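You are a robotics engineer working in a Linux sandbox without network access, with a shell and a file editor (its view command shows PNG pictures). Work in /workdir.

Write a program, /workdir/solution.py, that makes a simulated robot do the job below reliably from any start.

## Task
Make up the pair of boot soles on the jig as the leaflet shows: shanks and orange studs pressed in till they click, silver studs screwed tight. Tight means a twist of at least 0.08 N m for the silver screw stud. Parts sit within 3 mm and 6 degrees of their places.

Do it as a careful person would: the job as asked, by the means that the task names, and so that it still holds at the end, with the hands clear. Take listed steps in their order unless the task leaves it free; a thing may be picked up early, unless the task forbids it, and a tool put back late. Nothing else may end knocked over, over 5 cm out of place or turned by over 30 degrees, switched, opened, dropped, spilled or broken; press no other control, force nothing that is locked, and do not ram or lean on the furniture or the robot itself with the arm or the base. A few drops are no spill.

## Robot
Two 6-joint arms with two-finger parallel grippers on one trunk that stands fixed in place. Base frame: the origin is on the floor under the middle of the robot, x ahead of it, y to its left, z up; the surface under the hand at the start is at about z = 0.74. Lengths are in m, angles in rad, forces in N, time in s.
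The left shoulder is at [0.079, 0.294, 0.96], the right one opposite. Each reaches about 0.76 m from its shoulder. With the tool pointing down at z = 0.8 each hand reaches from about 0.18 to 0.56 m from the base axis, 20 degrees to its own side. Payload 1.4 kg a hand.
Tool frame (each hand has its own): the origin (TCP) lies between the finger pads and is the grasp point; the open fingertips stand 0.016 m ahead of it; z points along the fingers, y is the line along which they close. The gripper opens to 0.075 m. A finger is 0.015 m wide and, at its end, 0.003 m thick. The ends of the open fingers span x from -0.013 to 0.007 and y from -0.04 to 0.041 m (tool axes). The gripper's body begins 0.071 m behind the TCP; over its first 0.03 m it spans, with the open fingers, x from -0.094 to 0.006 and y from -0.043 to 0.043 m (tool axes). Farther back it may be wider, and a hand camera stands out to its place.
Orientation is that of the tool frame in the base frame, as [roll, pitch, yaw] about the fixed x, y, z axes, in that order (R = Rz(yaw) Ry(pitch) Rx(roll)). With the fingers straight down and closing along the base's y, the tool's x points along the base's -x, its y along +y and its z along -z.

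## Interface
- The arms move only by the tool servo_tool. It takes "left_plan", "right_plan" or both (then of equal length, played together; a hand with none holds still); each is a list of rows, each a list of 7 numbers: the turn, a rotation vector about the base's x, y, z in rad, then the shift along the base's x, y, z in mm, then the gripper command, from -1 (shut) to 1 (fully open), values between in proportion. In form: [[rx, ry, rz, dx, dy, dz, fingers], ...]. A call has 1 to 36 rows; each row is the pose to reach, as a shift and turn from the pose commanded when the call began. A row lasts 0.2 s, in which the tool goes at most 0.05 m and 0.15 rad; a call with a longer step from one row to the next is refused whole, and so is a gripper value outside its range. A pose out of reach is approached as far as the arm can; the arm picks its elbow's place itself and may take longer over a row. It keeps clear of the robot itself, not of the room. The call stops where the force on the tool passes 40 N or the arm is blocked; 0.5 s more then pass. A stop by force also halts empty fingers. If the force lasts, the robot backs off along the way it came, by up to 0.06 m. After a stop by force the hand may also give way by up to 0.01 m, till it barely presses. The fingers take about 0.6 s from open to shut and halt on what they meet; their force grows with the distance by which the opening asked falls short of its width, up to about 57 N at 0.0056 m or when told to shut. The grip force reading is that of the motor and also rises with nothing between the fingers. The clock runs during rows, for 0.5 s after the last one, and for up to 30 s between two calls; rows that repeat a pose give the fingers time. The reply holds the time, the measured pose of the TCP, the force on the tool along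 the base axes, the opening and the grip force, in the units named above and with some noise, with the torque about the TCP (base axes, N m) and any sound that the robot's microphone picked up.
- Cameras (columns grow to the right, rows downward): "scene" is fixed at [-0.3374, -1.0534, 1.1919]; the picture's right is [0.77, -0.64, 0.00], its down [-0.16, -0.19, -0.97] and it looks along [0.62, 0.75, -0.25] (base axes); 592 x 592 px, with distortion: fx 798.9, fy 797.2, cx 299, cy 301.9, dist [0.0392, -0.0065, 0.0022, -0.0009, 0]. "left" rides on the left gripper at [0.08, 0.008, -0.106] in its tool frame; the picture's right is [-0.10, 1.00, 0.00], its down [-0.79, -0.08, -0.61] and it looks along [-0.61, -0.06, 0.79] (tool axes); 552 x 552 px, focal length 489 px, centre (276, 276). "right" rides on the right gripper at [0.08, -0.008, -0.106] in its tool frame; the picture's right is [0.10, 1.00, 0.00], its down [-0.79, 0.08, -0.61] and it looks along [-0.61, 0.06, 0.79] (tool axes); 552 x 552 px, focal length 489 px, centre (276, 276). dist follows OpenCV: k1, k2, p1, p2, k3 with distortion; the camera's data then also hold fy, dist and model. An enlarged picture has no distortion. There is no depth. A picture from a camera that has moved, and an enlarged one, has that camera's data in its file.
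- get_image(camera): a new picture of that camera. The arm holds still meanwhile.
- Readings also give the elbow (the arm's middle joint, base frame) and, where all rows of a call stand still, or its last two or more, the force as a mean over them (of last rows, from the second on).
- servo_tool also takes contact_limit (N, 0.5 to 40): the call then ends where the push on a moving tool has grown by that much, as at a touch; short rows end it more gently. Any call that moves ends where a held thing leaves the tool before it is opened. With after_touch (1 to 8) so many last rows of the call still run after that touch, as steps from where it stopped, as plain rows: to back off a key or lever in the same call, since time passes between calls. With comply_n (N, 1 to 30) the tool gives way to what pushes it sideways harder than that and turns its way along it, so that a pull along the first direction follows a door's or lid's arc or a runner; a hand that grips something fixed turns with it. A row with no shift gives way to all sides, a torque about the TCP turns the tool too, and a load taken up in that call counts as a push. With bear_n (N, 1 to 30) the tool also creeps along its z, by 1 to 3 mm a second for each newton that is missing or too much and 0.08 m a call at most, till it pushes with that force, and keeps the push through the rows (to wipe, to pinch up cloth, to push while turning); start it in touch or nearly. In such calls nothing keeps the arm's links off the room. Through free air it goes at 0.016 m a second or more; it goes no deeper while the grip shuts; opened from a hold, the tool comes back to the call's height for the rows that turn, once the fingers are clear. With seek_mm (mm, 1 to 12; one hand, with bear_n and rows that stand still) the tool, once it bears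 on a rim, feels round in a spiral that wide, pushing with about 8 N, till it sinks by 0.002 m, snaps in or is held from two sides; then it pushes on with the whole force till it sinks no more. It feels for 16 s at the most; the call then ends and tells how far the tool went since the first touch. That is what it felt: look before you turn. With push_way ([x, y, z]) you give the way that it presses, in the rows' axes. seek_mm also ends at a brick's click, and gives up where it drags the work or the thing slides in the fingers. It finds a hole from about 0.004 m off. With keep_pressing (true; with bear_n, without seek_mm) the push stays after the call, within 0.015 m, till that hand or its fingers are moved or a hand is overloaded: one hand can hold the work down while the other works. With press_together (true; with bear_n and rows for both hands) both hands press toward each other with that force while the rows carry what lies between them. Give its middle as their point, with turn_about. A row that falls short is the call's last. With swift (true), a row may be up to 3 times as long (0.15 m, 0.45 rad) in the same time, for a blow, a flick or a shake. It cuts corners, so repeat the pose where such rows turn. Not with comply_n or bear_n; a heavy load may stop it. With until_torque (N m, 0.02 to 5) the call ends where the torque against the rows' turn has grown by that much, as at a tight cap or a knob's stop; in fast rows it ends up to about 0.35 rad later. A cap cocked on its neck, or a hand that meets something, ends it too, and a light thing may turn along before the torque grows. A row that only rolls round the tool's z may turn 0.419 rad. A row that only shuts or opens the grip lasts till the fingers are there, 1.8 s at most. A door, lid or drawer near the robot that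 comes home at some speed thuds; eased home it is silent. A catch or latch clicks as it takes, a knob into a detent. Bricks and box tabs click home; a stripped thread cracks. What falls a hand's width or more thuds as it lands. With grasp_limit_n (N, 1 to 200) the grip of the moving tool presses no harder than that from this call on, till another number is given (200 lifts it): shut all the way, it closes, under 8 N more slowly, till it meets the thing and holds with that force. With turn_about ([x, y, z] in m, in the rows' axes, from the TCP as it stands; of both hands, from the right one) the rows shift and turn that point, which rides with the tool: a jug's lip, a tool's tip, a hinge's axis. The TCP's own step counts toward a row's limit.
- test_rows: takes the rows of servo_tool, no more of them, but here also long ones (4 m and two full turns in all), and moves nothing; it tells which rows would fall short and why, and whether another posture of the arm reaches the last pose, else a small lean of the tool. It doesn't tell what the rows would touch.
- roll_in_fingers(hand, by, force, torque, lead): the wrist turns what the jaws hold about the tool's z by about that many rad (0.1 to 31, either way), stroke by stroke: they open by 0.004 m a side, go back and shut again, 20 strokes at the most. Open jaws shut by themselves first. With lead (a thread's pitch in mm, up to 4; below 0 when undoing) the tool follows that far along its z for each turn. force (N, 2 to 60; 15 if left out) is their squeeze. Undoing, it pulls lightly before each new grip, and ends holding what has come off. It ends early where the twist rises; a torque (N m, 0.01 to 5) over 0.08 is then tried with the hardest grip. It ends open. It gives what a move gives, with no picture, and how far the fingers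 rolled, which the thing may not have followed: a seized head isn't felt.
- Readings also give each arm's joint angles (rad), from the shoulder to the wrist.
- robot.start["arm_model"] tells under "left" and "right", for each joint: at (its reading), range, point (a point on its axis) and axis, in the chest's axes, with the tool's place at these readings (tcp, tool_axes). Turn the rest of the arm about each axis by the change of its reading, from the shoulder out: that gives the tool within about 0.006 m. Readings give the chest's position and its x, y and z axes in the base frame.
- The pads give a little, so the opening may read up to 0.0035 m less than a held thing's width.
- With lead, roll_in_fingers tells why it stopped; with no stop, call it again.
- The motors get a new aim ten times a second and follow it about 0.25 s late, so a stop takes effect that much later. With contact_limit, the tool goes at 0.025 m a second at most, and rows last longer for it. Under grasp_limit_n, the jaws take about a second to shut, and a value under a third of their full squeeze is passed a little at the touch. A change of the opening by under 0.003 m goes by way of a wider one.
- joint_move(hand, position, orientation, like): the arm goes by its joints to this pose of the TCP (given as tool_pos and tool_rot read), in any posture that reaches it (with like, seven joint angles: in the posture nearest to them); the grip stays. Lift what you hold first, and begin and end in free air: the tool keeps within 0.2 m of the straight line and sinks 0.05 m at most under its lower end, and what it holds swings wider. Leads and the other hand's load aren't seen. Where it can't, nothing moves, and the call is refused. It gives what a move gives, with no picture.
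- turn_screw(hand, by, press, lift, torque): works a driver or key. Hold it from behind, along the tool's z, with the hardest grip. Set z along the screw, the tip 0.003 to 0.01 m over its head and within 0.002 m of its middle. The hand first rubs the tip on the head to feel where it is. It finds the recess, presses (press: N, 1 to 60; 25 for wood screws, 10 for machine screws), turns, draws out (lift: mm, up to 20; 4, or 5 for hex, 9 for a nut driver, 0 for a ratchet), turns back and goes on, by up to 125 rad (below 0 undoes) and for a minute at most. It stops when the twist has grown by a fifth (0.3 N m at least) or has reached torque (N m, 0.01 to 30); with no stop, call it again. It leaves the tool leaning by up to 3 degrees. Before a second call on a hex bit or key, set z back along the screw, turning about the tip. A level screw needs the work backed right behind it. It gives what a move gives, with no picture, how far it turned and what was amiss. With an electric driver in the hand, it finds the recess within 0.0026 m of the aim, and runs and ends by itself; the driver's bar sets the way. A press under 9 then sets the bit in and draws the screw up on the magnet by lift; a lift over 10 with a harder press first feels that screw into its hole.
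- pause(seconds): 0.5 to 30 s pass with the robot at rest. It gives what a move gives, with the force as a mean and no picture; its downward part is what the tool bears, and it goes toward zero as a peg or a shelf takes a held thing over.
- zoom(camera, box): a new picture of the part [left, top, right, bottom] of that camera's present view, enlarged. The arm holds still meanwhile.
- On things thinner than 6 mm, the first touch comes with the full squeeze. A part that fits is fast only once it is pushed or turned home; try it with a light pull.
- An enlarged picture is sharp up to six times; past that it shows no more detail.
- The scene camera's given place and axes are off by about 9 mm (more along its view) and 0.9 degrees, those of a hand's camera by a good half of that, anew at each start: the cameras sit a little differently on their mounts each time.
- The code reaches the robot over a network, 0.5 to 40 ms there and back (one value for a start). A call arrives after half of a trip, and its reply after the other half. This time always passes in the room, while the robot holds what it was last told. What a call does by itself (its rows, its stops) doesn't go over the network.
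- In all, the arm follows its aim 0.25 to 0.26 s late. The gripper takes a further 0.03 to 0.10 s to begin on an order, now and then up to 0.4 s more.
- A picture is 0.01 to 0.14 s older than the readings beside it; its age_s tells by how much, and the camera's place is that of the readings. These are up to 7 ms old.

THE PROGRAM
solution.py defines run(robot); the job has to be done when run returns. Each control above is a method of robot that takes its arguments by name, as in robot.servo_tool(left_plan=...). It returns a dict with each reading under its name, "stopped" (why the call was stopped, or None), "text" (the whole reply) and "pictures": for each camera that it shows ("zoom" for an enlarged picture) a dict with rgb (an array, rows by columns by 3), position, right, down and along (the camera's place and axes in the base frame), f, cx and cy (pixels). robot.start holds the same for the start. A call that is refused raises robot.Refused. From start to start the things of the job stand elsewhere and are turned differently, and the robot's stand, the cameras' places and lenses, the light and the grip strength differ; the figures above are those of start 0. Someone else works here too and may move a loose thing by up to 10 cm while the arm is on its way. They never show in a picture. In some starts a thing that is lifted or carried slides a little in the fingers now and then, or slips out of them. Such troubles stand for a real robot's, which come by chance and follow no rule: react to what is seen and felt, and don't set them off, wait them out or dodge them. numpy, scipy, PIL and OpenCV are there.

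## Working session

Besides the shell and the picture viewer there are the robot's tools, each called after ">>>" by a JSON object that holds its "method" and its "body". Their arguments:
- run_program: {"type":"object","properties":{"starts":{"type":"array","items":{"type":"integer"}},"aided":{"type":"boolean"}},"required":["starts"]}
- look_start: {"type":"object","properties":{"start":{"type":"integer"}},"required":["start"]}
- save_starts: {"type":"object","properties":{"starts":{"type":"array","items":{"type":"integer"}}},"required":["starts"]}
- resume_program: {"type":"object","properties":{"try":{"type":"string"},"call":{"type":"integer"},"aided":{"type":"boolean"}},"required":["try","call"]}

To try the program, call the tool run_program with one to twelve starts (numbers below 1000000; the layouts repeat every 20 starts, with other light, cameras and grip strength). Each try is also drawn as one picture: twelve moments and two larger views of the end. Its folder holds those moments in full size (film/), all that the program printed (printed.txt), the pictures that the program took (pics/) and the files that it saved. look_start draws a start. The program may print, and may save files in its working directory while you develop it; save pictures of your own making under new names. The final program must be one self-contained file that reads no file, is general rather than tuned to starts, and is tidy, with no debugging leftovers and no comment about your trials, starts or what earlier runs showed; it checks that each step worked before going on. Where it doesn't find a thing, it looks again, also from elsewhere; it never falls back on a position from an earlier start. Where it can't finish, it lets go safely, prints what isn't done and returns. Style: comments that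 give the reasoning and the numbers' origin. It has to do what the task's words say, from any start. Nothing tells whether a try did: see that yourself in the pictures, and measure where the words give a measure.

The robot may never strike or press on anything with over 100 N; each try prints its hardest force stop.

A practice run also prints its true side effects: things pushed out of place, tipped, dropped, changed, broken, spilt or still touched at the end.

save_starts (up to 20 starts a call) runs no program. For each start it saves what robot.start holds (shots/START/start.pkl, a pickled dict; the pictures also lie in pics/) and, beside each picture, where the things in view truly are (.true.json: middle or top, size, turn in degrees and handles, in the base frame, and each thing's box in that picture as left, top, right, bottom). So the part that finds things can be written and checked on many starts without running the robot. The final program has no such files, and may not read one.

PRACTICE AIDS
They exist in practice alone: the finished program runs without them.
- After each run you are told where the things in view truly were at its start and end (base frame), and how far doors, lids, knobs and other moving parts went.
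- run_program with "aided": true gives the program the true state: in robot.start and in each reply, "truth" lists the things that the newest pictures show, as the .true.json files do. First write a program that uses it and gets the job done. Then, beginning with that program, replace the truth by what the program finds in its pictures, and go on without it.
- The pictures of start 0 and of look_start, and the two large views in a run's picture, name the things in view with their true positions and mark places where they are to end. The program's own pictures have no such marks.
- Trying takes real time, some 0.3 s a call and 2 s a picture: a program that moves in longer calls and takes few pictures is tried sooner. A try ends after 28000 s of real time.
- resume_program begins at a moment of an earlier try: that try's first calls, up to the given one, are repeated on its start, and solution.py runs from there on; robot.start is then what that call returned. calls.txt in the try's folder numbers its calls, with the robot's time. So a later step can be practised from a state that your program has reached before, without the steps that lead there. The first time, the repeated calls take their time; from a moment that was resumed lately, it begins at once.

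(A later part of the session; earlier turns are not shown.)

```bash
cd /workdir; cat src/f_work.py src/g_run.py
```

```text
# ---------------------------------------------------------------- the work

def persist(step, tries=12):
    """Repeats a step that runs into trouble; each try begins by looking again."""
    for left in reversed(range(tries)):
        try:
            return step()
        except Trouble as trouble:
            if not left:
                raise
            print(f"Trying again: {trouble}.")


class Worker:
    """One arm, which makes up the sole on its side, and what it has found out.

    `fitted`, shared by both, lists what is on the jig as (part, seat in the jig's frame)."""

    # Where to aim at each try to get pegs into holes, in mm along and across the camera's line of
    # sight, which tells depth worst. The chamfers catch within 1.6 mm.
    AIMS = [(0, 0), (-1.6, 0), (1.6, 0), (-3.2, 0), (3.2, 0), (0, 1.3), (0, -1.3)]

    def __init__(self, robot, side, fitted):
        self.arm, self.side, self.sign, self.fitted = Arm(robot, side), side, SIDES[side], fitted
        self.sole = SOLES[side]
        self.jig = self.tray = None
        self.loose = []                     # (part, pose) of what was last seen lying about
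        self.mistakes = 0                   # how often the part now wanted was not where it seemed
        self.part = self.held = None        # what is in the hand, and its pose in the tool's frame
        self.taken = None                   # that pose as it was when the fingers closed
        self.felt = False                   # whether its distance from the camera is known by touch
        self.fast = False                   # whether it has been put in, so that it must not be lifted
        self.parked = False

    def park(self):
        if not self.parked:
            self.arm.go(hand_pose(np.array([0.3, self.sign * 0.36, TABLE_Z + 0.2]), 0, 0))
        self.parked = True

    # ---- finding things

    def search(self, what, spot, first):
        """Looks down at the bench from one place after another, until spot(view) finds the thing."""
        places = [(x, self.sign * y) for x in (0.43, 0.33, 0.53) for y in (0.3, 0.4, 0.18, 0.06, -0.04)]
        for x, y in [first] + sorted(places, key=lambda p: norm(np.subtract(p, first))):
            self.arm.go(hand_pose(np.array([x, y, TABLE_Z + 0.16]), 0, 15 * DEG * (x > 0.5)), FULL_OPENING)
            found = spot(self.arm.look())
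            if found is not None:
                return found
        raise Trouble(f"the {self.side} hand did not find the {what}")

    def jig_marks(self, sides):
        """What shows of the jig on these sides: the printed outline, or the sole that covers it.
        Until both soles are on, the plate's edges count as well."""
        seated = [side for side in sides if any(part is SOLES[side] for part, _ in self.fitted)]
        bare = [print_marks(side) for side in sides if side not in seated]
        bare += [plate_sides()] if bare else []
        return lambda view, T: bare + [m.placed(sole_seat(side)) for side in seated
                                       for m in SOLES[side].marks(view, T @ sole_seat(side))]

    def survey(self):
        """Finds the sole and the jig, and from several views of them the errors of camera and arm."""
        arm, s, sightings, mounts = self.arm, self.sign, [], []

        def keep(thing, z, fit):
            """Returns the thing's pose in the light of all sightings so far."""
            seen = inv(fit.view.camera) @ fit.T
            sightings.append((thing, z, arm.q, seen @ pose(MIDDLE)))
            mounts.extend(m for m in [arm.find_mount(fit.view)] if m is not None)
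            if mounts:
                arm.mount = nudged(arm.mount, np.median([gap(arm.mount, m) for m in mounts], axis=0))
            arm.calibrate(sightings)
            return arm.T @ arm.mount @ seen

        def look_again(T, marks, point, heading, tilt):
            arm.go(hand_pose(at(T, np.array(point) * MM), yaw_of(T) + heading * DEG, tilt * DEG))
            view = arm.look()
            fits = (Fit(view, marks, T, slack(8, 8, 2, 2), MIDDLE, search) for search in (40, 80))
            return next((fit for fit in fits if good(fit, 100, 0.7)), None)

        # Someone may shift the sole between two looks, so each sighting of it stands alone.
        top = BOARD_Z + SOLE_THICK
        self.tray = keep("sole", top, self.search(self.sole.name, self.sole.sight, (0.42, s * 0.4)))
        fit = look_again(self.tray, self.sole.marks, (40, 0, 50), 0, 42)
        self.loose = [(self.sole, keep("sole again", top, fit))] if fit else []
        self.jig = keep("jig", JIG_Z, self.search("jig", sight_jig, (0.41, s * 0.04)))
        for place in ((0, s * 50, 100), -s * 85, 15), ((100, s * 50, 75), -s * 25, 43):
            fit = look_again(self.jig, self.jig_marks(SIDES), *place)
            if fit is None:
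                raise Trouble(f"the {self.side} hand lost sight of the jig")
            self.jig = keep("jig", JIG_Z, fit)
        if not mounts:
            raise Trouble(f"the {self.side} camera did not make out its fingers")

        # A held sole hides its pins and most of the print. So the jig is measured now, with the
        # empty hand, in the very posture in which the sole will be brought.
        seat = raised(self.jig @ sole_seat(self.side), HEEL_PIN)
        arm.go(arm.over(self.grip_at(seat @ self.sole.waist, self.tilt_for(self.sole, sole_seat(self.side))), 8 * MM))
        fit = Fit(arm.look(), self.jig_marks(SIDES), self.jig, slack(3, 2, 0.7, 1), MIDDLE, 20)
        if not good(fit, 60, 0.7):
            raise Trouble(f"the {self.side} hand did not see the jig from close by")
        self.jig = fit.T

    def locate(self, part):
        """The nearest loose part of this kind; looks for it if none is known."""
        def known():
            return min((T for kind, T in self.loose if kind is part), key=lambda T: T[0, 3], default=None)

        def spot(view):
            kinds = [part] if part is self.sole else [BAR, SHANK, ORANGE, SILVER]
            self.loose = [(kind, T) for kind in kinds for T in kind.find(view)
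                          if not (kind.pegged and self.on_jig(T))]
            return known()
        if known() is not None:
            return known()
        # The small parts stand in line some 130 mm inward of where the sole lay. After a mistake
        # the look comes from a little to the side, so that the fingers hide something else.
        first = at(self.tray, [-50 * MM, 0 if part is self.sole else -self.sign * 130 * MM, 0])[:2]
        aside = [(0, 0), (0.05, 0), (0, 0.05), (0, -0.05)][self.mistakes % 4]
        return self.search(part.name, spot, first + aside)

    def on_jig(self, T):
        x, y, _ = at(inv(self.jig), T[:3, 3]) - MIDDLE
        return max(abs(x), abs(y)) < 0.14       # the plate, and 10 mm or more round it

    # ---- taking

    @staticmethod
    def grip_at(waist, tilt, skew=0.0, roll=0.0, opening=0.0):
        """The tool's pose with the lower fingertip 1.6 mm over a part's waist."""
        tilt = min(tilt + np.arcsin(waist[2, 0]), 48 * DEG)
        point = waist[:3, 3] + UP * (1.6 * MM + abs(np.sin(roll)) * opening / 2)
        corner = CORNER * [min(1, tilt / (45 * DEG)) ** 2, 1, 1]       # upright fingers take it in their middle
        return hand_pose(point + UP * (CORNER - corner)[0] * np.sin(tilt), yaw_of(waist) + skew, tilt, roll, corner)

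    def tilt_for(self, part, seat):
        """The least lean of the fingers with which the arm reaches this seat. Beyond 47 degrees
        the camera would come down on the parts behind."""
        waist = raised(self.jig @ seat @ part.waist, part.pins[0][1])
        for tilt in np.arange(part.least_tilt, 48, 2) * DEG:
            if self.arm.reaches(self.grip_at(waist, tilt)):
                break
        return tilt

    @staticmethod
    def opening_for(part, skew, roll):
        """9 mm to spare on each side; less when the fingers lean sideways, as one then stands high."""
        return min(FULL_OPENING, (part.width + 25 * MM * abs(np.sin(skew))) / np.cos(skew) + (12 if roll else 18) * MM
                   + FULL_OPENING * (part.width > 0.04))

    def crowding(self, part, T, shift, skew, others):
        """How many points of the others' outlines are met by the open fingers, or by the part as they turn it."""
        waist = T @ part.waist @ pose([-shift, 0, 0])
        met = np.zeros(len(others), bool)
        for turn in np.linspace(0, skew, 5)[1:]:
            x, y, _ = at(inv(waist @ pose(R=rot(UP * turn))), others).T
            met |= (abs(x - shift) < np.ptp(part.body[:, 0]) / 2 + 2 * MM) & (abs(y) < part.width / 2 + 2 * MM)
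        # Up to a stud's height, a leaning finger is 40 mm long and 5 mm thick.
        met |= (abs(x + 8 * MM) < 20 * MM) & (abs(y) < self.opening_for(part, skew, 0) / 2 + 5 * MM)
        return met.sum()

    def plan_grip(self, part, T, tilt):
        """The turn by which to take a part, how far short of its waist, and the tilt, skew and roll of
        the fingers: within reach, near the tilt asked, and with the other parts out of the way."""
        arm, options = self.arm, []
        others = np.vstack([np.zeros((0, 3))] + [at(P, kind.footprint()) for kind, P in self.loose])
        places = np.array([P[:3, 3] - T[:3, 3] for _, P in self.loose]).reshape(-1, 3)
        for turn in np.arange(0, 2 * np.pi - 1e-6, part.period):
            turned = T @ pose(R=rot(UP * turn))
            off = wrap(yaw_of(turned @ part.waist) - arm.bearing(turned @ part.waist))
            if abs(off) > 150 * DEG:
                continue
            way = -np.sign(off) * DEG
            in_line = np.clip(1 - abs(places @ turned[:3, 1]) / (16 * MM), 0, 1).sum()      # these spoil the view
            for shift, skew in product(part.shifts, part.skews):
                cost = (abs(off) / DEG / 10 + 5 * in_line + shift + skew
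                        + 30 * self.crowding(part, turned, shift * MM, skew * way, others))
                options += [(cost + more + 3 * roll, turn, shift * MM, tilt + more * DEG, skew * way, roll * way)
                            for more, roll in product(range(0, max(1, 45 - int(tilt / DEG)), 2), part.rolls)]
        for _, turn, shift, *grip in sorted(options):
            if arm.reaches(self.grip_at(T @ pose(R=rot(UP * turn)) @ part.waist @ pose([-shift, 0, 0]), *grip)):
                return turn, shift, grip
        raise Trouble(f"the {part.name} lies out of the {self.side} hand's reach")

    def see_loose(self, part, guess, room):
        view, wide = self.arm.look(), 1 + (room[0] > 5 * MM)
        fit = Fit(view, part.marks, guess, room, part.middle, 30 * wide)
        # Glare can wipe out half of a long outline, but what is left is still plenty.
        if (good(fit, 30, 0.5) or good(fit, 45, 0.33)) and norm(gap(guess, fit.T)[:3]) < 15 * MM * wide:
            return fit.T
        # The bar may only lie higher or lower than it seemed, which shows best from close by.
        near = [(BAR, T) for T in BAR.find(view)] if part is BAR else []
        self.loose, self.mistakes = self.loose + near if near else [], self.mistakes + 1
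        raise Trouble(f"the {part.name} is no longer where it was seen")

    def shove(self, bar, tilt):
        """Presses on the bar with shut fingers and draws it away from what is nearest, to make room for a finger."""
        arm, top = self.arm, at(bar, UP * BAR.body[:, 2].max())
        others = np.array([*at(self.jig, along(PLATE, 10 * MM)[0]), *(T[:3, 3] for _, T in self.loose)]) - top
        way = -bar[:3, 1] * np.sign(bar[:3, 1] @ min(others, key=norm))
        self.poise(top, tilt)
        arm.press(top, 4)
        arm.play(arm.line(arm.sent, arm.reachable(pose(way * 35 * MM) @ arm.sent), 5 * MM))

    def poise(self, top, tilt):
        """Brings the shut fingers to 2 mm over a point."""
        above = hand_pose(top + UP * 2 * MM, heading_of(self.arm.T), tilt, held=CORNER)
        self.arm.go(self.arm.over(above, 10 * MM), 0)
        self.arm.settle(above)

    def take(self, part, tilt):
        arm = self.arm
        T = self.locate(part)
        self.loose = [(kind, P) for kind, P in self.loose if P is not T]
        turn, shift, grip = self.plan_grip(part, part.unrolled(T), tilt)
        opening = self.opening_for(part, *grip[1:])
        T, waist = T @ pose(R=rot(UP * turn)), part.waist @ pose([-shift, 0, 0])

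        def tool():
            return self.grip_at(part.unrolled(T) @ waist, *grip, opening)

        def give_up(why, shove):
            if part is BAR and shove:
                self.shove(part.unrolled(T), grip[0])
            self.loose = []
            raise Trouble(f"the {part.name} {why}")

        arm.go(arm.over(tool(), 22 * MM), opening)
        if part.settled(T) is T:        # it seems to be propped up on something; only a close look tells
            T = self.see_loose(part, T, slack(8, 8, 4, 4))
        propped = part.settled(T) is T
        T = self.see_loose(part, part.settled(T), slack(2, 1.2, 0.3, 2))
        too_high = -arm.land(raised(tool(), 1.5 * MM))[2]
        if part is BAR and too_high > 5.5 * MM:     # in free air a landing misses by 4 mm at most
            give_up("left no room for a finger", True)
        T = self.see_loose(part, T, slack(2, 1, 0.3, 2))
        if part is not self.sole and not propped:
            # The camera sees a small part at a grazing angle, so its distance hangs on the height
            # of the ground. A light touch with the fingertips tells that height. The touch also
            # takes up play in the joints, so the place across the fingers is kept from before it.
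            arm.press(arm.fingertips(), 2)
            touched = self.see_loose(part, raised(T, arm.fingertips()[2] - T[2, 3]), slack(3, 0.2, 0.3, 2))
            across = rot(UP * heading_of(arm.T))[:, 1]
            T = pose(across * (gap(touched, T)[:3] @ across)) @ touched
        arm.settle(tool())
        # Fingers that close askew ride up on a part, the more so away from its middle. Where that
        # would leave a poor grip they only turn it, for the next try.
        askew = abs(grip[1]) > (7 if shift else 31) * DEG
        arm.jaws(part.width + 8 * MM if askew else 0)
        width, arm.clicked = arm.opening, False
        on_edge = part is BAR and abs(width - BAR.body[:, 2].max()) < 3 * MM
        if askew or abs(width - part.width) > 4 * MM and not on_edge:
            arm.jaws(opening)
            give_up("lay askew" if askew else f"let the fingers close to {width / MM:.0f} mm", not askew)
        # The closing fingers centre the part and square it up, but leave its pitch.
        T = part.unrolled(T) @ waist
        T = inv(arm.T) @ flat(*T[:3, 3], heading_of(arm.T)) @ pose(R=rot([0, -np.arcsin(T[2, 0]) * propped, 0]))
        T[1, 3] = 0
        self.part, self.mistakes = part, 0
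        self.held = self.taken = T @ inv(waist)
        if on_edge:     # leaning by over 29 degrees it falls flat, unless a rising finger rights it again
            self.put_back(pose(UP * 11 * MM, rot([self.sign * 45 * DEG, 0, 0])))
< truncated lines 263-302 >
... * part.sure) else fit
        if not good(fit, 12, 0.35):
            raise Trouble(f"the {part.name} does not show in the fingers as it should")
        # A small part's size tells its distance to some 3 mm only. Unless it has plainly slid,
        # the distance is kept from the grip, or as it was felt.
        shift, sight = fit.T[:3, 3] - guess[:3, 3], self.sight()
        slid = norm(np.cross(shift, sight)) > 1.5 * MM
        keep = (part.pegged or self.felt) and not (slid and abs(shift @ sight) > 4 * MM)
        self.held = inv(arm.T) @ pose(-sight * (shift @ sight) * keep) @ fit.T
        self.felt &= not slid

    def see_jig(self, view, jig, room):
        sides = [self.side] if self.part.pegged else SIDES
        for kind, seat in self.fitted:
            if kind not in [SOLES[side] for side in sides]:
                kind.hide(view, jig @ seat)
        fit = Fit(view, self.jig_marks(sides), jig, room, MIDDLE, 20 if room[0] > 1.5 * MM else 8)
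        for search in (24, 56):         # play in the wrist can tip the whole view by some degrees
            if not good(fit, 25, 0.7):
                wide = Fit(view, self.jig_marks(sides), jig, slack(search / 6, search / 12, 1, 1), MIDDLE, search)
                fit = wide if good(wide, 1.3 * fit.count, 0.45) else fit
        if not good(fit, 25, 0.33):     # under the light, a sole's near edge is blue on the same blue
            raise Trouble(f"the {self.side} hand does not see where the {self.part.name} goes")
        return fit.T

    def see_work(self, jig, near=True, sunk=False):
        """Measures the part in the hand and the jig in one picture; returns the jig. A small part
        that may have `sunk` in is not measured: the rings and studs behind it would spoil that."""
        view = self.arm.look()
        if self.arm.opening < self.part.width - 4 * MM:
            raise Trouble(f"the {self.part.name} slipped out of the fingers")
        if not (sunk and self.part.pegged):
            self.see_held(view, (jig @ sole_seat(self.side))[2, 3])
        self.part.hide(view, self.carried())
        if self.part is self.sole:      # too little shows to tell more than the play in the first joint
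            return self.see_jig(view, self.jig, np.array([0.5 * MM, 1.5 * MM, 0.4 * MM, *[0.2 * DEG] * 3]))
        return self.see_jig(view, jig, slack(1.5, 0.3, 0.2, 0.5) if near else slack(3, 2, 1, 1))

    def misses(self, seat):
        """How far each of the held part's pegs or holes is from its place."""
        points = np.array([point for point, _ in self.part.pins])
        return at(self.carried(), points) - at(seat, points)

    def hover(self, seat, aside):
        """The tool's pose with the held part 2 mm short of meeting its seat. The press that
        follows draws the hand inward by a third of that."""
        aside = aside + self.arm.outward(seat) * 0.7 * MM
        return pose(aside) @ raised(seat, self.part.pins[0][1] + 2 * MM) @ inv(self.held)

    def feel(self, jig, seat, beside):
        """Sets the held part down beside its place, where its height is known. Along the line of
        sight that gives its distance: to 0.25 mm in height, against 1.5 mm from the grip."""
        arm = self.arm
        for _ in range(4):
            arm.land(self.hover(jig @ seat, beside))
            arm.press(self.carried()[:3, 3], 2)
            jig = self.see_work(jig, near=False)
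            misses, sight = self.misses(jig @ seat), self.sight()
            short = self.part.pins[0][1] - misses[:, 2].min()
            # Near the hole's axis, or standing too low, it may have slipped in.
            if norm(misses[:, :2], axis=1).min() > 2.8 * MM and short < 2.5 * MM:
                farther = short * sight[2] / (sight[2] ** 2 + (0.25 / 1.5) ** 2)
                self.held, self.felt = inv(arm.T) @ pose(sight * farther) @ self.carried(), True
                break
        return jig

    def enter(self, seat):
        """Brings the held part down until its pegs are in their holes, or its holes on their pins.
        Returns the jig as last seen.

        A peg that has missed sticks where it stands, so each new try begins with a lift."""
        arm, part, jig = self.arm, self.part, self.jig
        (lead, first), *rest = part.pins
        later = [(point, height) for point, height in rest if height < first]
        lead = lead if later else np.mean([point for point, _ in part.pins], 0)

        def is_in(mouth, jig):
            """At the hole and plainly below its mouth; or so near its axis that it could not rest on the rim."""
            misses = self.misses(jig @ seat) - UP * (mouth - part.entered)
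            return (misses[:, 2].max() < 0 and norm(misses[:, :2], axis=1).min() < 4.5 * MM
                    or norm(misses + UP * part.entered, axis=1).max() < 1.6 * MM)

        beside = rot(UP * arm.bearing(jig @ seat)) @ [-1, self.sign, 0] * (3.8 if part.pegged else 5.3) * MM
        arm.go(arm.over(self.hover(jig @ seat, beside * (part is not self.sole)), 10 * MM))
        jig, self.felt = self.see_work(jig, near=False), False
        for aim in self.AIMS:
            if not self.felt and part is not self.sole:
                jig = self.feel(jig, seat, beside)
            aside = rot(UP * heading_of(arm.T)) @ [*aim, 0] * MM * (0.35 if part is self.sole else 1)
            for _ in range(4):
                arm.land(self.hover(jig @ seat, aside))
                jig = self.see_work(jig)
                if norm(gap(arm.T, self.hover(jig @ seat, aside))[:2]) < 0.8 * MM:
                    break
            arm.press(at(self.carried(), lead), 2, stir=1.5)
            if not arm.clicked and not is_in(first, self.see_work(jig, sunk=True)):
                continue
            for point, mouth in later:      # gently: pushed so far from the grip, a sole pivots in the fingers
                arm.creep(raised(jig @ seat, mouth - 5 * MM) @ inv(self.held))
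                arm.press(at(self.carried(), point), 0, stir=1)
            if all(is_in(mouth, self.see_work(jig)) for _, mouth in later):
                return jig
        raise Trouble(f"the {part.name} did not find its place")

    def proud(self, jig, seat, sunk=False):
        """How high the held part stands over its seat. Its pegs are in their holes, so it must
        be where the line of sight passes over them."""
        miss, sight = self.misses(self.see_work(jig, False, sunk) @ seat).mean(0), self.sight()
        return miss[2] - sight[2] * (miss[:2] @ sight[:2]) / (sight[:2] @ sight[:2])

    def let_go(self):
        self.arm.jaws(self.part.width + 12 * MM)
        self.part, self.held, self.fast = None, None, False

    def bring(self, part, seat, start):
        """Takes a part, enters it and begins with start(jig), as often as need be. Returns the jig."""
        def once():
            if self.part and self.arm.opening < part.width - 4 * MM:
                self.part, self.loose = None, []
            if self.part is None:
                self.take(part, self.tilt_for(part, seat))
            jig = self.enter(seat)
            start(jig)
            self.fast = True
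            return jig
        return persist(once)

    # ---- the leaflet's steps

    def lay(self, part, seat):
        """A sole or the bar: onto the pins, and down until it rests."""
        def lower(jig):
            for _ in range(3):
                self.arm.creep(raised(jig @ seat, -3 * MM) @ inv(self.held))
                jig = self.see_work(jig)
                if self.misses(jig @ seat)[:, 2].max() < 1.5 * MM:
                    return
            raise Trouble(f"the {part.name} sticks on its pins")
        self.bring(part, seat, lower)
        self.let_go()

    def push(self, point):
        """Harder and harder until it clicks, which takes about 5 N. Returns whether it did.
        It eases off to 2 N only: below that the arm rises, and some 2 N pull a stud out again."""
        arm = self.arm
        for force in (5, 7.5, 10):
            if arm.clicked or arm.press(point, force):
                break
        arm.press(point, 2)
        return arm.clicked

    def press_in(self, part, seat):
        """A shank or an orange stud."""
        arm = self.arm

        def push_held(jig):
            if not self.push(self.carried()[:3, 3]) and self.proud(jig, seat, sunk=True) > 3 * MM:
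                raise Trouble(f"the {part.name} did not go in")
        top = at(self.bring(part, seat, push_held) @ seat, UP * part.body[:, 2].max())
        self.let_go()

        def push_on_top():
            """Freed from the grip it stands straight in its holes, and the shut fingers press it home."""
            self.poise(top, self.tilt_for(part, seat))
            if not self.push(top):
                raise Trouble(f"the {part.name} did not click")
        if not arm.clicked:
            persist(push_on_top, 3)

    def screw_in(self, part, seat):
        """A silver stud: half turns with a light grip, then a measured twist."""
        arm, strokes = self.arm, iter(range(1, 20))
        grip = lead = None

        def start_of(jig, stroke):
            return raised(jig @ seat, max(0, THREAD_LENGTH - stroke * THREAD_PITCH / 2)) @ inv(grip)

        def half_turn(jig, stroke):
            """Commanded poses, clockwise, 7.5 degrees apart."""
            return [pose(lead) @ arm.aim(about((jig @ seat)[:3, 3], -UP * a) @ start_of(jig, stroke))
                    for a in np.linspace(0, np.pi, 25)]

        def start_thread(jig):
            """With a third of the push that entered it. A light pull then tells whether it may be let go:
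            in free air that lifts the hand by over 3 mm."""
            nonlocal grip, lead
            grip, lead = self.held, arm.lead[:3] + gap(arm.rest, arm.sent)[:3] / 3
            arm.send(half_turn(jig, 0)[1:], until_torque=0.15)
            arm.rest, height = arm.sent, arm.T[2, 3]
            arm.press(self.carried()[:3, 3], -2)
            if arm.T[2, 3] > height + 2.5 * MM:
                raise Trouble(f"the thread of the {part.name} did not take")
            arm.press(self.carried()[:3, 3], 0)

        def turn_home():
            nonlocal lead
            for stroke in strokes:
                start, path = start_of(jig, stroke), half_turn(jig, stroke)
                turned = wrap(heading_of(start) - heading_of(arm.T) - np.pi / 2) + np.pi / 2
                arm.set_jaws(26 * MM)       # clear of the hexagon's corners
                arm.send([arm.sent] + path[int(np.clip(turned / np.pi * 24, 0, 24)):0:-3] + path[:1] * 2, swift=True)
                lead = np.clip(lead + 0.6 * gap(arm.T, start)[:3], -4 * MM, 4 * MM)
                arm.jaws(part.width - 3 * MM)
                if arm.opening < part.width - 2 * MM:
                    raise Trouble(f"the {part.name} is no longer between the fingers")
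                # A swift stroke would overshoot the stop, so the one that may reach it is slow.
                path, swift = half_turn(jig, stroke), (stroke + 1) * THREAD_PITCH / 2 < THREAD_LENGTH
                stopped = arm.send(path[3::3] if swift else path[1:], until_torque=0.15, swift=swift)
                # Tight too early, it may be jammed rather than home; then its height has to tell.
                if stopped and self.tighten((jig @ seat)[:3, 3]) and (not swift or self.proud(jig, seat) < 1.5 * MM):
                    return
            raise Trouble(f"the {part.name} did not get tight")
        jig = self.bring(part, seat, start_thread)
        persist(turn_home, 3)
        self.let_go()

    def tighten(self, axis):
        """Winds up the wrist by some 0.1 N m a step. As much again of the reading may be its own
        friction, so a reading of 0.25 leaves well over the 0.08 N m that is asked."""
        arm = self.arm
        for _ in range(10):
            arm.send([about(axis, -UP * 0.012) @ arm.sent] * 2)
            if arm.twist() > 0.25:
                arm.send([arm.read] * 2)
                return True
        return False

    def seat_on_sole(self, xy, yaw):
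        """A seat in the jig's frame; yaw(bearing) gives the heading of the fingers there."""
        seat = sole_seat(self.side) @ pose(on_sole(self.side, xy))
        return seat @ pose(R=rot(UP * yaw(self.arm.bearing(self.jig @ seat) - yaw_of(self.jig))))

    def steps(self, kind):
        """For each part of this kind: how it is put in, the part, and its seat in the jig's frame."""
        if kind == "sole":
            return [(self.lay, self.sole, sole_seat(self.side))]
        if kind == "clamp bar":
            return [(self.lay, BAR, flat(0, 0, SOLE_THICK, -self.sign * np.pi / 2))]
        if kind == "shank":
            return [(self.press_in, SHANK, self.seat_on_sole(np.mean(SHANK_HOLES, 0), lambda b: 0))]
        if kind == "orange studs":
            return [(self.press_in, ORANGE, self.seat_on_sole(xy, lambda b: b)) for xy in ORANGE_HOLES]
        return [(self.screw_in, SILVER, self.seat_on_sole(xy, lambda b: b + np.pi / 2)) for xy in SILVER_HOLES]

    def finds(self, part):
        try:
            return self.locate(part) is not None
        except Trouble:
            return False

    def withdraw(self):
        """Lets go of what is still in the hand, and stands aside."""
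        if self.fast:
            self.let_go()
        elif self.part:
            self.put_back(pose(UP * PEG_LENGTH * self.part.pegged))
        self.park()


# The leaflet's order. No side is named for the clamp bar: it is laid by the arm that finds it.
ORDER = [("sole", "right"), ("sole", "left"), ("clamp bar", None), ("shank", "right"), ("shank", "left"),
         ("orange studs", "left"), ("orange studs", "right"), ("silver studs", "right"), ("silver studs", "left")]


def run(robot):
    fitted, todo = [], list(ORDER)
    workers = {side: Worker(robot, side, fitted) for side in SIDES}

    def use(side):
        """The arms share the space over the jig, so the other one stands aside."""
        workers["left" if side == "right" else "right"].park()
        workers[side].parked = False
        return workers[side]

    try:
        for side in SIDES:
            persist(lambda: use(side).survey())
        while todo:
            kind, side = todo[0]
            worker = use(side or ("right" if use("right").finds(BAR) else "left"))
            for put, part, seat in worker.steps(kind):
                put(part, seat)
                fitted.append((part, seat))
            todo.pop(0)
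        print("Both soles are made up.")
    except Trouble as trouble:
        print(f"Stopped, because {trouble}. Not done or not finished:",
              ", ".join(f"{side or 'the'} {kind}" for kind, side in todo))
    for worker in sorted(workers.values(), key=lambda w: w.parked):
        try:
            persist(worker.withdraw, 2)
        except Trouble as trouble:
            print(f"The {worker.side} hand could not stand aside, because {trouble}.")
```

```bash
cd /workdir; sed -n 215,262p src/f_work.py; cat src/e_arm.py
```

```text
        turn, shift, grip = self.plan_grip(part, part.unrolled(T), tilt)
        opening = self.opening_for(part, *grip[1:])
        T, waist = T @ pose(R=rot(UP * turn)), part.waist @ pose([-shift, 0, 0])

        def tool():
            return self.grip_at(part.unrolled(T) @ waist, *grip, opening)

        def give_up(why, shove):
            if part is BAR and shove:
                self.shove(part.unrolled(T), grip[0])
            self.loose = []
            raise Trouble(f"the {part.name} {why}")

        arm.go(arm.over(tool(), 22 * MM), opening)
        if part.settled(T) is T:        # it seems to be propped up on something; only a close look tells
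            T = self.see_loose(part, T, slack(8, 8, 4, 4))
        propped = part.settled(T) is T
        T = self.see_loose(part, part.settled(T), slack(2, 1.2, 0.3, 2))
        too_high = -arm.land(raised(tool(), 1.5 * MM))[2]
        if part is BAR and too_high > 5.5 * MM:     # in free air a landing misses by 4 mm at most
            give_up("left no room for a finger", True)
        T = self.see_loose(part, T, slack(2, 1, 0.3, 2))
        if part is not self.sole and not propped:
            # The camera sees a small part at a grazing angle, so its distance hangs on the height
            # of the ground. A light touch with the fingertips tells that height. The touch also
            # takes up play in the joints, so the place across the fingers is kept from before it.
            arm.press(arm.fingertips(), 2)
            touched = self.see_loose(part, raised(T, arm.fingertips()[2] - T[2, 3]), slack(3, 0.2, 0.3, 2))
            across = rot(UP * heading_of(arm.T))[:, 1]
            T = pose(across * (gap(touched, T)[:3] @ across)) @ touched
        arm.settle(tool())
        # Fingers that close askew ride up on a part, the more so away from its middle. Where that
        # would leave a poor grip they only turn it, for the next try.
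        askew = abs(grip[1]) > (7 if shift else 31) * DEG
        arm.jaws(part.width + 8 * MM if askew else 0)
        width, arm.clicked = arm.opening, False
        on_edge = part is BAR and abs(width - BAR.body[:, 2].max()) < 3 * MM
        if askew or abs(width - part.width) > 4 * MM and not on_edge:
            arm.jaws(opening)
            give_up("lay askew" if askew else f"let the fingers close to {width / MM:.0f} mm", not askew)
        # The closing fingers centre the part and square it up, but leave its pitch.
        T = part.unrolled(T) @ waist
        T = inv(arm.T) @ flat(*T[:3, 3], heading_of(arm.T)) @ pose(R=rot([0, -np.arcsin(T[2, 0]) * propped, 0]))
        T[1, 3] = 0
        self.part, self.mistakes = part, 0
        self.held = self.taken = T @ inv(waist)
        if on_edge:     # leaning by over 29 degrees it falls flat, unless a rising finger rights it again
            self.put_back(pose(UP * 11 * MM, rot([self.sign * 45 * DEG, 0, 0])))
def camera_pose(picture):
    return pose(picture["position"], squared(np.array([picture[k] for k in ("right", "down", "along")]).T))


class Arm:
    """One arm with its camera. `read` is the tool's pose as the motors tell it, T as it truly is."""

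    # What the readings do not show, and how large it may be: an offset in each joint, the droop
    # of the three pitch joints at full reach, and a lean of the whole arm.
    ERROR_SPREAD = np.array([1.5, 1.5, 1.5, 2, 2.5, 2.5, 1, 1, 1, 1, 1.5]) * DEG
    # The first joint has some 3 mm of play and the others stick. Coming down at this slant, always
    # outward and round the same way, leaves every joint in the same state at each arrival.
    SLANT = 0.3
    STIFFNESS = np.array([80, 80, 80, 13, 11, 11])      # N m per rad: torque readings over the joints' lag
    TRAVEL_Z = TABLE_Z + 0.085      # of the TCP: fingers and load clear the pins by 25 mm or more

    def __init__(self, robot, side):
        start = robot.start
        self.robot, self.side, self.sign = robot, side, SIDES[side]
        chest = pose(start["chest position"], squared(np.transpose(start["chest axes"])))
        self.joints = Joints(start["arm_model"][side], chest)
        self.errors = np.zeros(len(self.ERROR_SPREAD))
        self.note(start)
        self.sent = self.rest = self.read
        self.grip, self.clicked = 1.0, False
        self.lead = np.zeros(6)     # by how much a command must lead the tool at the foot of the slant
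        self.mount = inv(self.read) @ camera_pose(start["pictures"][side])

    def note(self, reply):
        self.reply = reply
        self.opening = reply[self.side + "_grip_width"]
        self.read = pose(reply[self.side + "_tool_pos"],
                         Rotation.from_euler("xyz", reply[self.side + "_tool_rot"]).as_matrix())
        self.q = self.joints.solve(self.read, np.array(reply[self.side + "_joint angles"])[Joints.USED], False)

    @property
    def T(self):
        return self.truly(self.q, self.errors)

    def truly(self, q, errors):
        lever = -self.joints.forward(q)[1][2, 1:4] / 0.4
        T = self.joints.place(q + errors[:6] + np.r_[0, errors[6:9] * lever, 0, 0])
        return about(self.joints.points[0], [*errors[9:], 0]) @ T

    def angles(self, T):
        """The joint readings at which the tool truly has this pose, or comes nearest to it."""
        q = self.joints.solve(T, self.joints.home)
        for _ in range(2):
            q = self.joints.solve(nudged(T, gap(self.truly(q, self.errors), self.joints.place(q))), q)
        return q

    def aim(self, T):
        return self.joints.place(self.angles(T))

    def reaches(self, T):
        """With 6 mm to spare, for what the next picture may add."""
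        T = pose(self.outward(T) * 6 * MM) @ T
        miss = gap(self.truly(self.angles(T), self.errors), T)
        return norm(miss[:3]) < 0.5 * MM and norm(miss[3:]) < 0.4 * DEG

    def bearing(self, T):
        """The heading from the shoulder to a pose."""
        x, y, _ = T[:3, 3] - self.joints.points[0]
        return np.arctan2(y, x)

    def outward(self, T):
        return rot(UP * self.bearing(T))[:, 0]

    def over(self, T, height):
        """The pose on the slanted way down to T."""
        return pose(rot(UP * self.bearing(T)) @ [-self.SLANT, self.sign * self.SLANT, 1] * height) @ T

    def send(self, poses, **options):
        """Plays commanded poses, one a row, and returns why the call stopped early, if it did."""
        for first in range(0, len(poses), 36):
            part = poses[first:first + 36]
            steps = [gap(self.sent, T) for T in part]
            rows = [[float(x) for x in (*s[3:], *s[:3] / MM, self.grip)] for s in steps]
            try:
                self.note(self.robot.servo_tool(**{self.side + "_plan": rows}, **options))
            except self.robot.Refused as refusal:
                raise Trouble(f"the {self.side} arm refused a move: {refusal}")
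            heard = str(self.reply.get("heard"))        # a part snaps in, and pops when it is pulled out again
            if "snap" in heard or "pop" in heard:
                self.clicked = heard.rfind("snap") > heard.rfind("pop")
            self.sent = part[-1]
            if self.reply["stopped"]:
                self.sent = self.read
                return self.reply["stopped"]

    def play(self, poses):
        """Ends with two rows at rest, so that the readings hold for the next picture."""
        stopped = self.send(poses + poses[-1:] * 2)
        if stopped:
            raise Trouble(f"the {self.side} arm was stopped: {stopped}")

    @staticmethod
    def rows_for(start, end, pace):
        way = gap(start, end)
        return int(max(norm(way[:3]) / pace, norm(way[3:]) / 0.125)) + 1

    def line(self, start, end, pace):
        """Commanded poses along a straight line, all within reach."""
        n, poses, q = self.rows_for(start, end, pace), [], self.joints.home
        for t in np.arange(1, n) / n:
            q = self.joints.solve(nudged(start, gap(start, end) * t), q)
            poses.append(self.joints.place(q))
        return poses + [end]

    def swing(self, start, end):
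        """Commanded poses on the joints' own way, which never winds the wrist past its stops; kept from sagging."""
        a, b = (self.joints.solve(T, self.joints.home) for T in (start, end))
        floor, fine = min(start[2, 3], end[2, 3]), []
        for q in np.linspace(a, b, 100):
            T = self.joints.place(q)
            fine.append(self.joints.place(self.joints.solve(raised(T, max(0, floor - T[2, 3])), q)))
        poses = [start]
        for T, following in zip(fine, fine[1:] + [end]):
            if self.rows_for(poses[-1], following, 45 * MM) > 1:
                poses += self.line(poses[-1], T, 45 * MM)
        return poses[1:] + self.line(poses[-1], end, 45 * MM)

    def go(self, T, opening=None):
        """Up, across and down the slant to T, to within the few millimetres that the arm trails."""
        def high(T):
            return self.aim(raised(T, max(0, self.TRAVEL_Z - T[2, 3])))
        lead, top, poses = self.over(T, 25 * MM), self.T, [self.sent]
        if top[2, 3] < self.TRAVEL_Z:       # slowly at first, while pegs or pins may still be in their holes
            top = raised(top, 22 * MM)
            poses += self.line(poses[-1], self.aim(top), 7 * MM)
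        if opening is not None:             # only now, with the fingers clear of what they have let go
            self.send(poses[1:])
            self.set_jaws(opening)
            poses = [self.sent]
        way = gap(top, lead)
        if norm(way[:2]) > 25 * MM or norm(way[3:]) > 15 * DEG:
            poses += self.line(poses[-1], high(top), 25 * MM)
            poses += self.swing(poses[-1], high(lead))
        poses += self.line(poses[-1], self.aim(lead), 25 * MM)
        self.play(poses[1:] + self.line(poses[-1], self.aim(T), 7 * MM))
        self.lead = gap(self.T, T)

    def land(self, T):
        """Backs off up the slant and comes down it anew, to rest at T, in the air. Returns the miss.

        Small corrections would be lost in the joints' friction or overshoot. A fresh approach with
        a corrected lead comes to rest within about 0.5 mm, and 1 mm in height."""
        poses = [self.sent]
        back = self.over(self.T, max(0, T[2, 3] + 12 * MM - self.T[2, 3]))
        for stop, pace in ((back, 12), (self.over(T, 17 * MM), 12), (self.over(T, 6 * MM), 7), (T, 3)):
            poses += self.line(poses[-1], self.reachable(nudged(self.aim(stop), self.lead)), pace * MM)
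        self.rest = poses[-1]
        self.play(poses[1:])
        miss = gap(self.T, T)
        self.lead = self.lead + 0.6 * miss
        return miss[:3]

    def settle(self, T):
        """Lands again and again, until the miss is small."""
        for _ in range(4):
            x, y, z = self.land(T)
            if np.hypot(x, y) < 1.3 * MM and abs(z) < 1 * MM:
                return

    def reachable(self, command):
        return self.joints.place(self.joints.solve(command, self.q))

    def creep(self, T):
        """Straight to a pose close by. The command keeps the lead that it has over the tool."""
        self.rest = self.reachable(nudged(self.sent, gap(self.T, T)))
        self.play(self.line(self.sent, self.rest, 3 * MM))

    def loaded(self, point, force):
        """The command that puts this force on a point, beyond what the command `rest` does.

        A command that simply lies lower would send so soft an arm skating outward. Instead each
        joint's command leads by just the torque that the force needs, over its stiffness."""
        torques = self.joints.forward(self.q)[1].T @ np.r_[force, np.cross(point - self.T[:3, 3], force)]
        return self.joints.place(self.joints.solve(self.rest, self.q, False) + torques / self.STIFFNESS)

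    def press(self, point, force, stir=0.0):
        """Pushes down at a point. Friction alone can hold a part on a chamfer; a sideways force
        `stir` that goes once round lets it slip in."""
        down, poses = -UP * force, [self.sent]
        ring = list(circle(stir, n=6) @ rot(UP * self.bearing(self.T)).T + down) if stir else []
        for load in [down] + ring + ring[:1] + [down] * bool(stir):
            poses += self.line(poses[-1], self.loaded(point, load), 15 * MM)
        return self.send(poses[1:] + poses[-1:] * 2)

    def fingertips(self):
        """Their lowest point."""
        tips = at(self.T, [CORNER * [a, 1, 1] + [0, b * self.opening / 2, 0] for a in (1, -1) for b in (1, -1)])
        return tips[np.argmin(tips[:, 2])]

    def twist(self):
        """The torque against a clockwise turn, seen from above."""
        return self.reply[self.side + "_ft_torque"][2]

    def set_jaws(self, width):
        """Takes effect with the next rows."""
        self.grip = float(np.clip(2 * width / FULL_OPENING - 1, -1, 1))

    def jaws(self, width):
        self.set_jaws(width)
        self.send([self.sent] * 3)

    def look(self):
        picture = self.robot.get_image(camera=self.side)["pictures"][self.side]
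        view = View(picture, self.T @ self.mount)
        hide_gripper(view, self.T, self.opening)
        return view

    def find_mount(self, view):
        """The camera's pose on the gripper, from the outline of the fingers in its picture."""
        bare, marks = View(view.picture, self.mount), finger_marks(self.opening)
        # The camera may sit 12 mm aside, twice that along its view, and a degree off its drawn place.
        # From a guess over 15 mm too near or too far, the outline would meet only one finger.
        fits = (Fit(bare, lambda *_: [marks], pose(self.mount[:3, 2] * depth * MM), slack(6, 8, 0.35, 0.35),
                    self.mount[:3, 3], search=48) for depth in (0, -12, 12, -24, 24))
        return next((inv(fit.T) @ self.mount for fit in fits if fit.share > 0.7), None)

    def calibrate(self, sightings):
        """Finds the arm's errors from sightings (thing, its z, joint readings, its pose in the camera's
        frame): a thing lies level, and in one place from wherever it is seen."""
        n, things = len(self.errors), sorted({s[0] for s in sightings})
        spread = np.array([0.8 * MM, 0.8 * MM, 0.4 * MM, 0.2 * DEG, 0.2 * DEG, 0.2 * DEG])
        first = {k: self.truly(q, self.errors) @ self.mount @ seen for k, _, q, seen in sightings}

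        def misses(x):
            places = dict(zip(things, x[n:].reshape(-1, 3)))
            return np.concatenate([x[:n] / self.ERROR_SPREAD] + [
                gap(flat(*places[k][:2], z, places[k][2]), self.truly(q, x[:n]) @ self.mount @ seen) / spread
                for k, z, q, seen in sightings])
        x = np.concatenate([self.errors] + [[*first[k][:2, 3], yaw_of(first[k])] for k in things])
        x = least_squares(misses, x, loss="soft_l1", f_scale=3, xtol=1e-4, ftol=1e-4).x
        self.errors = x[:n]
```

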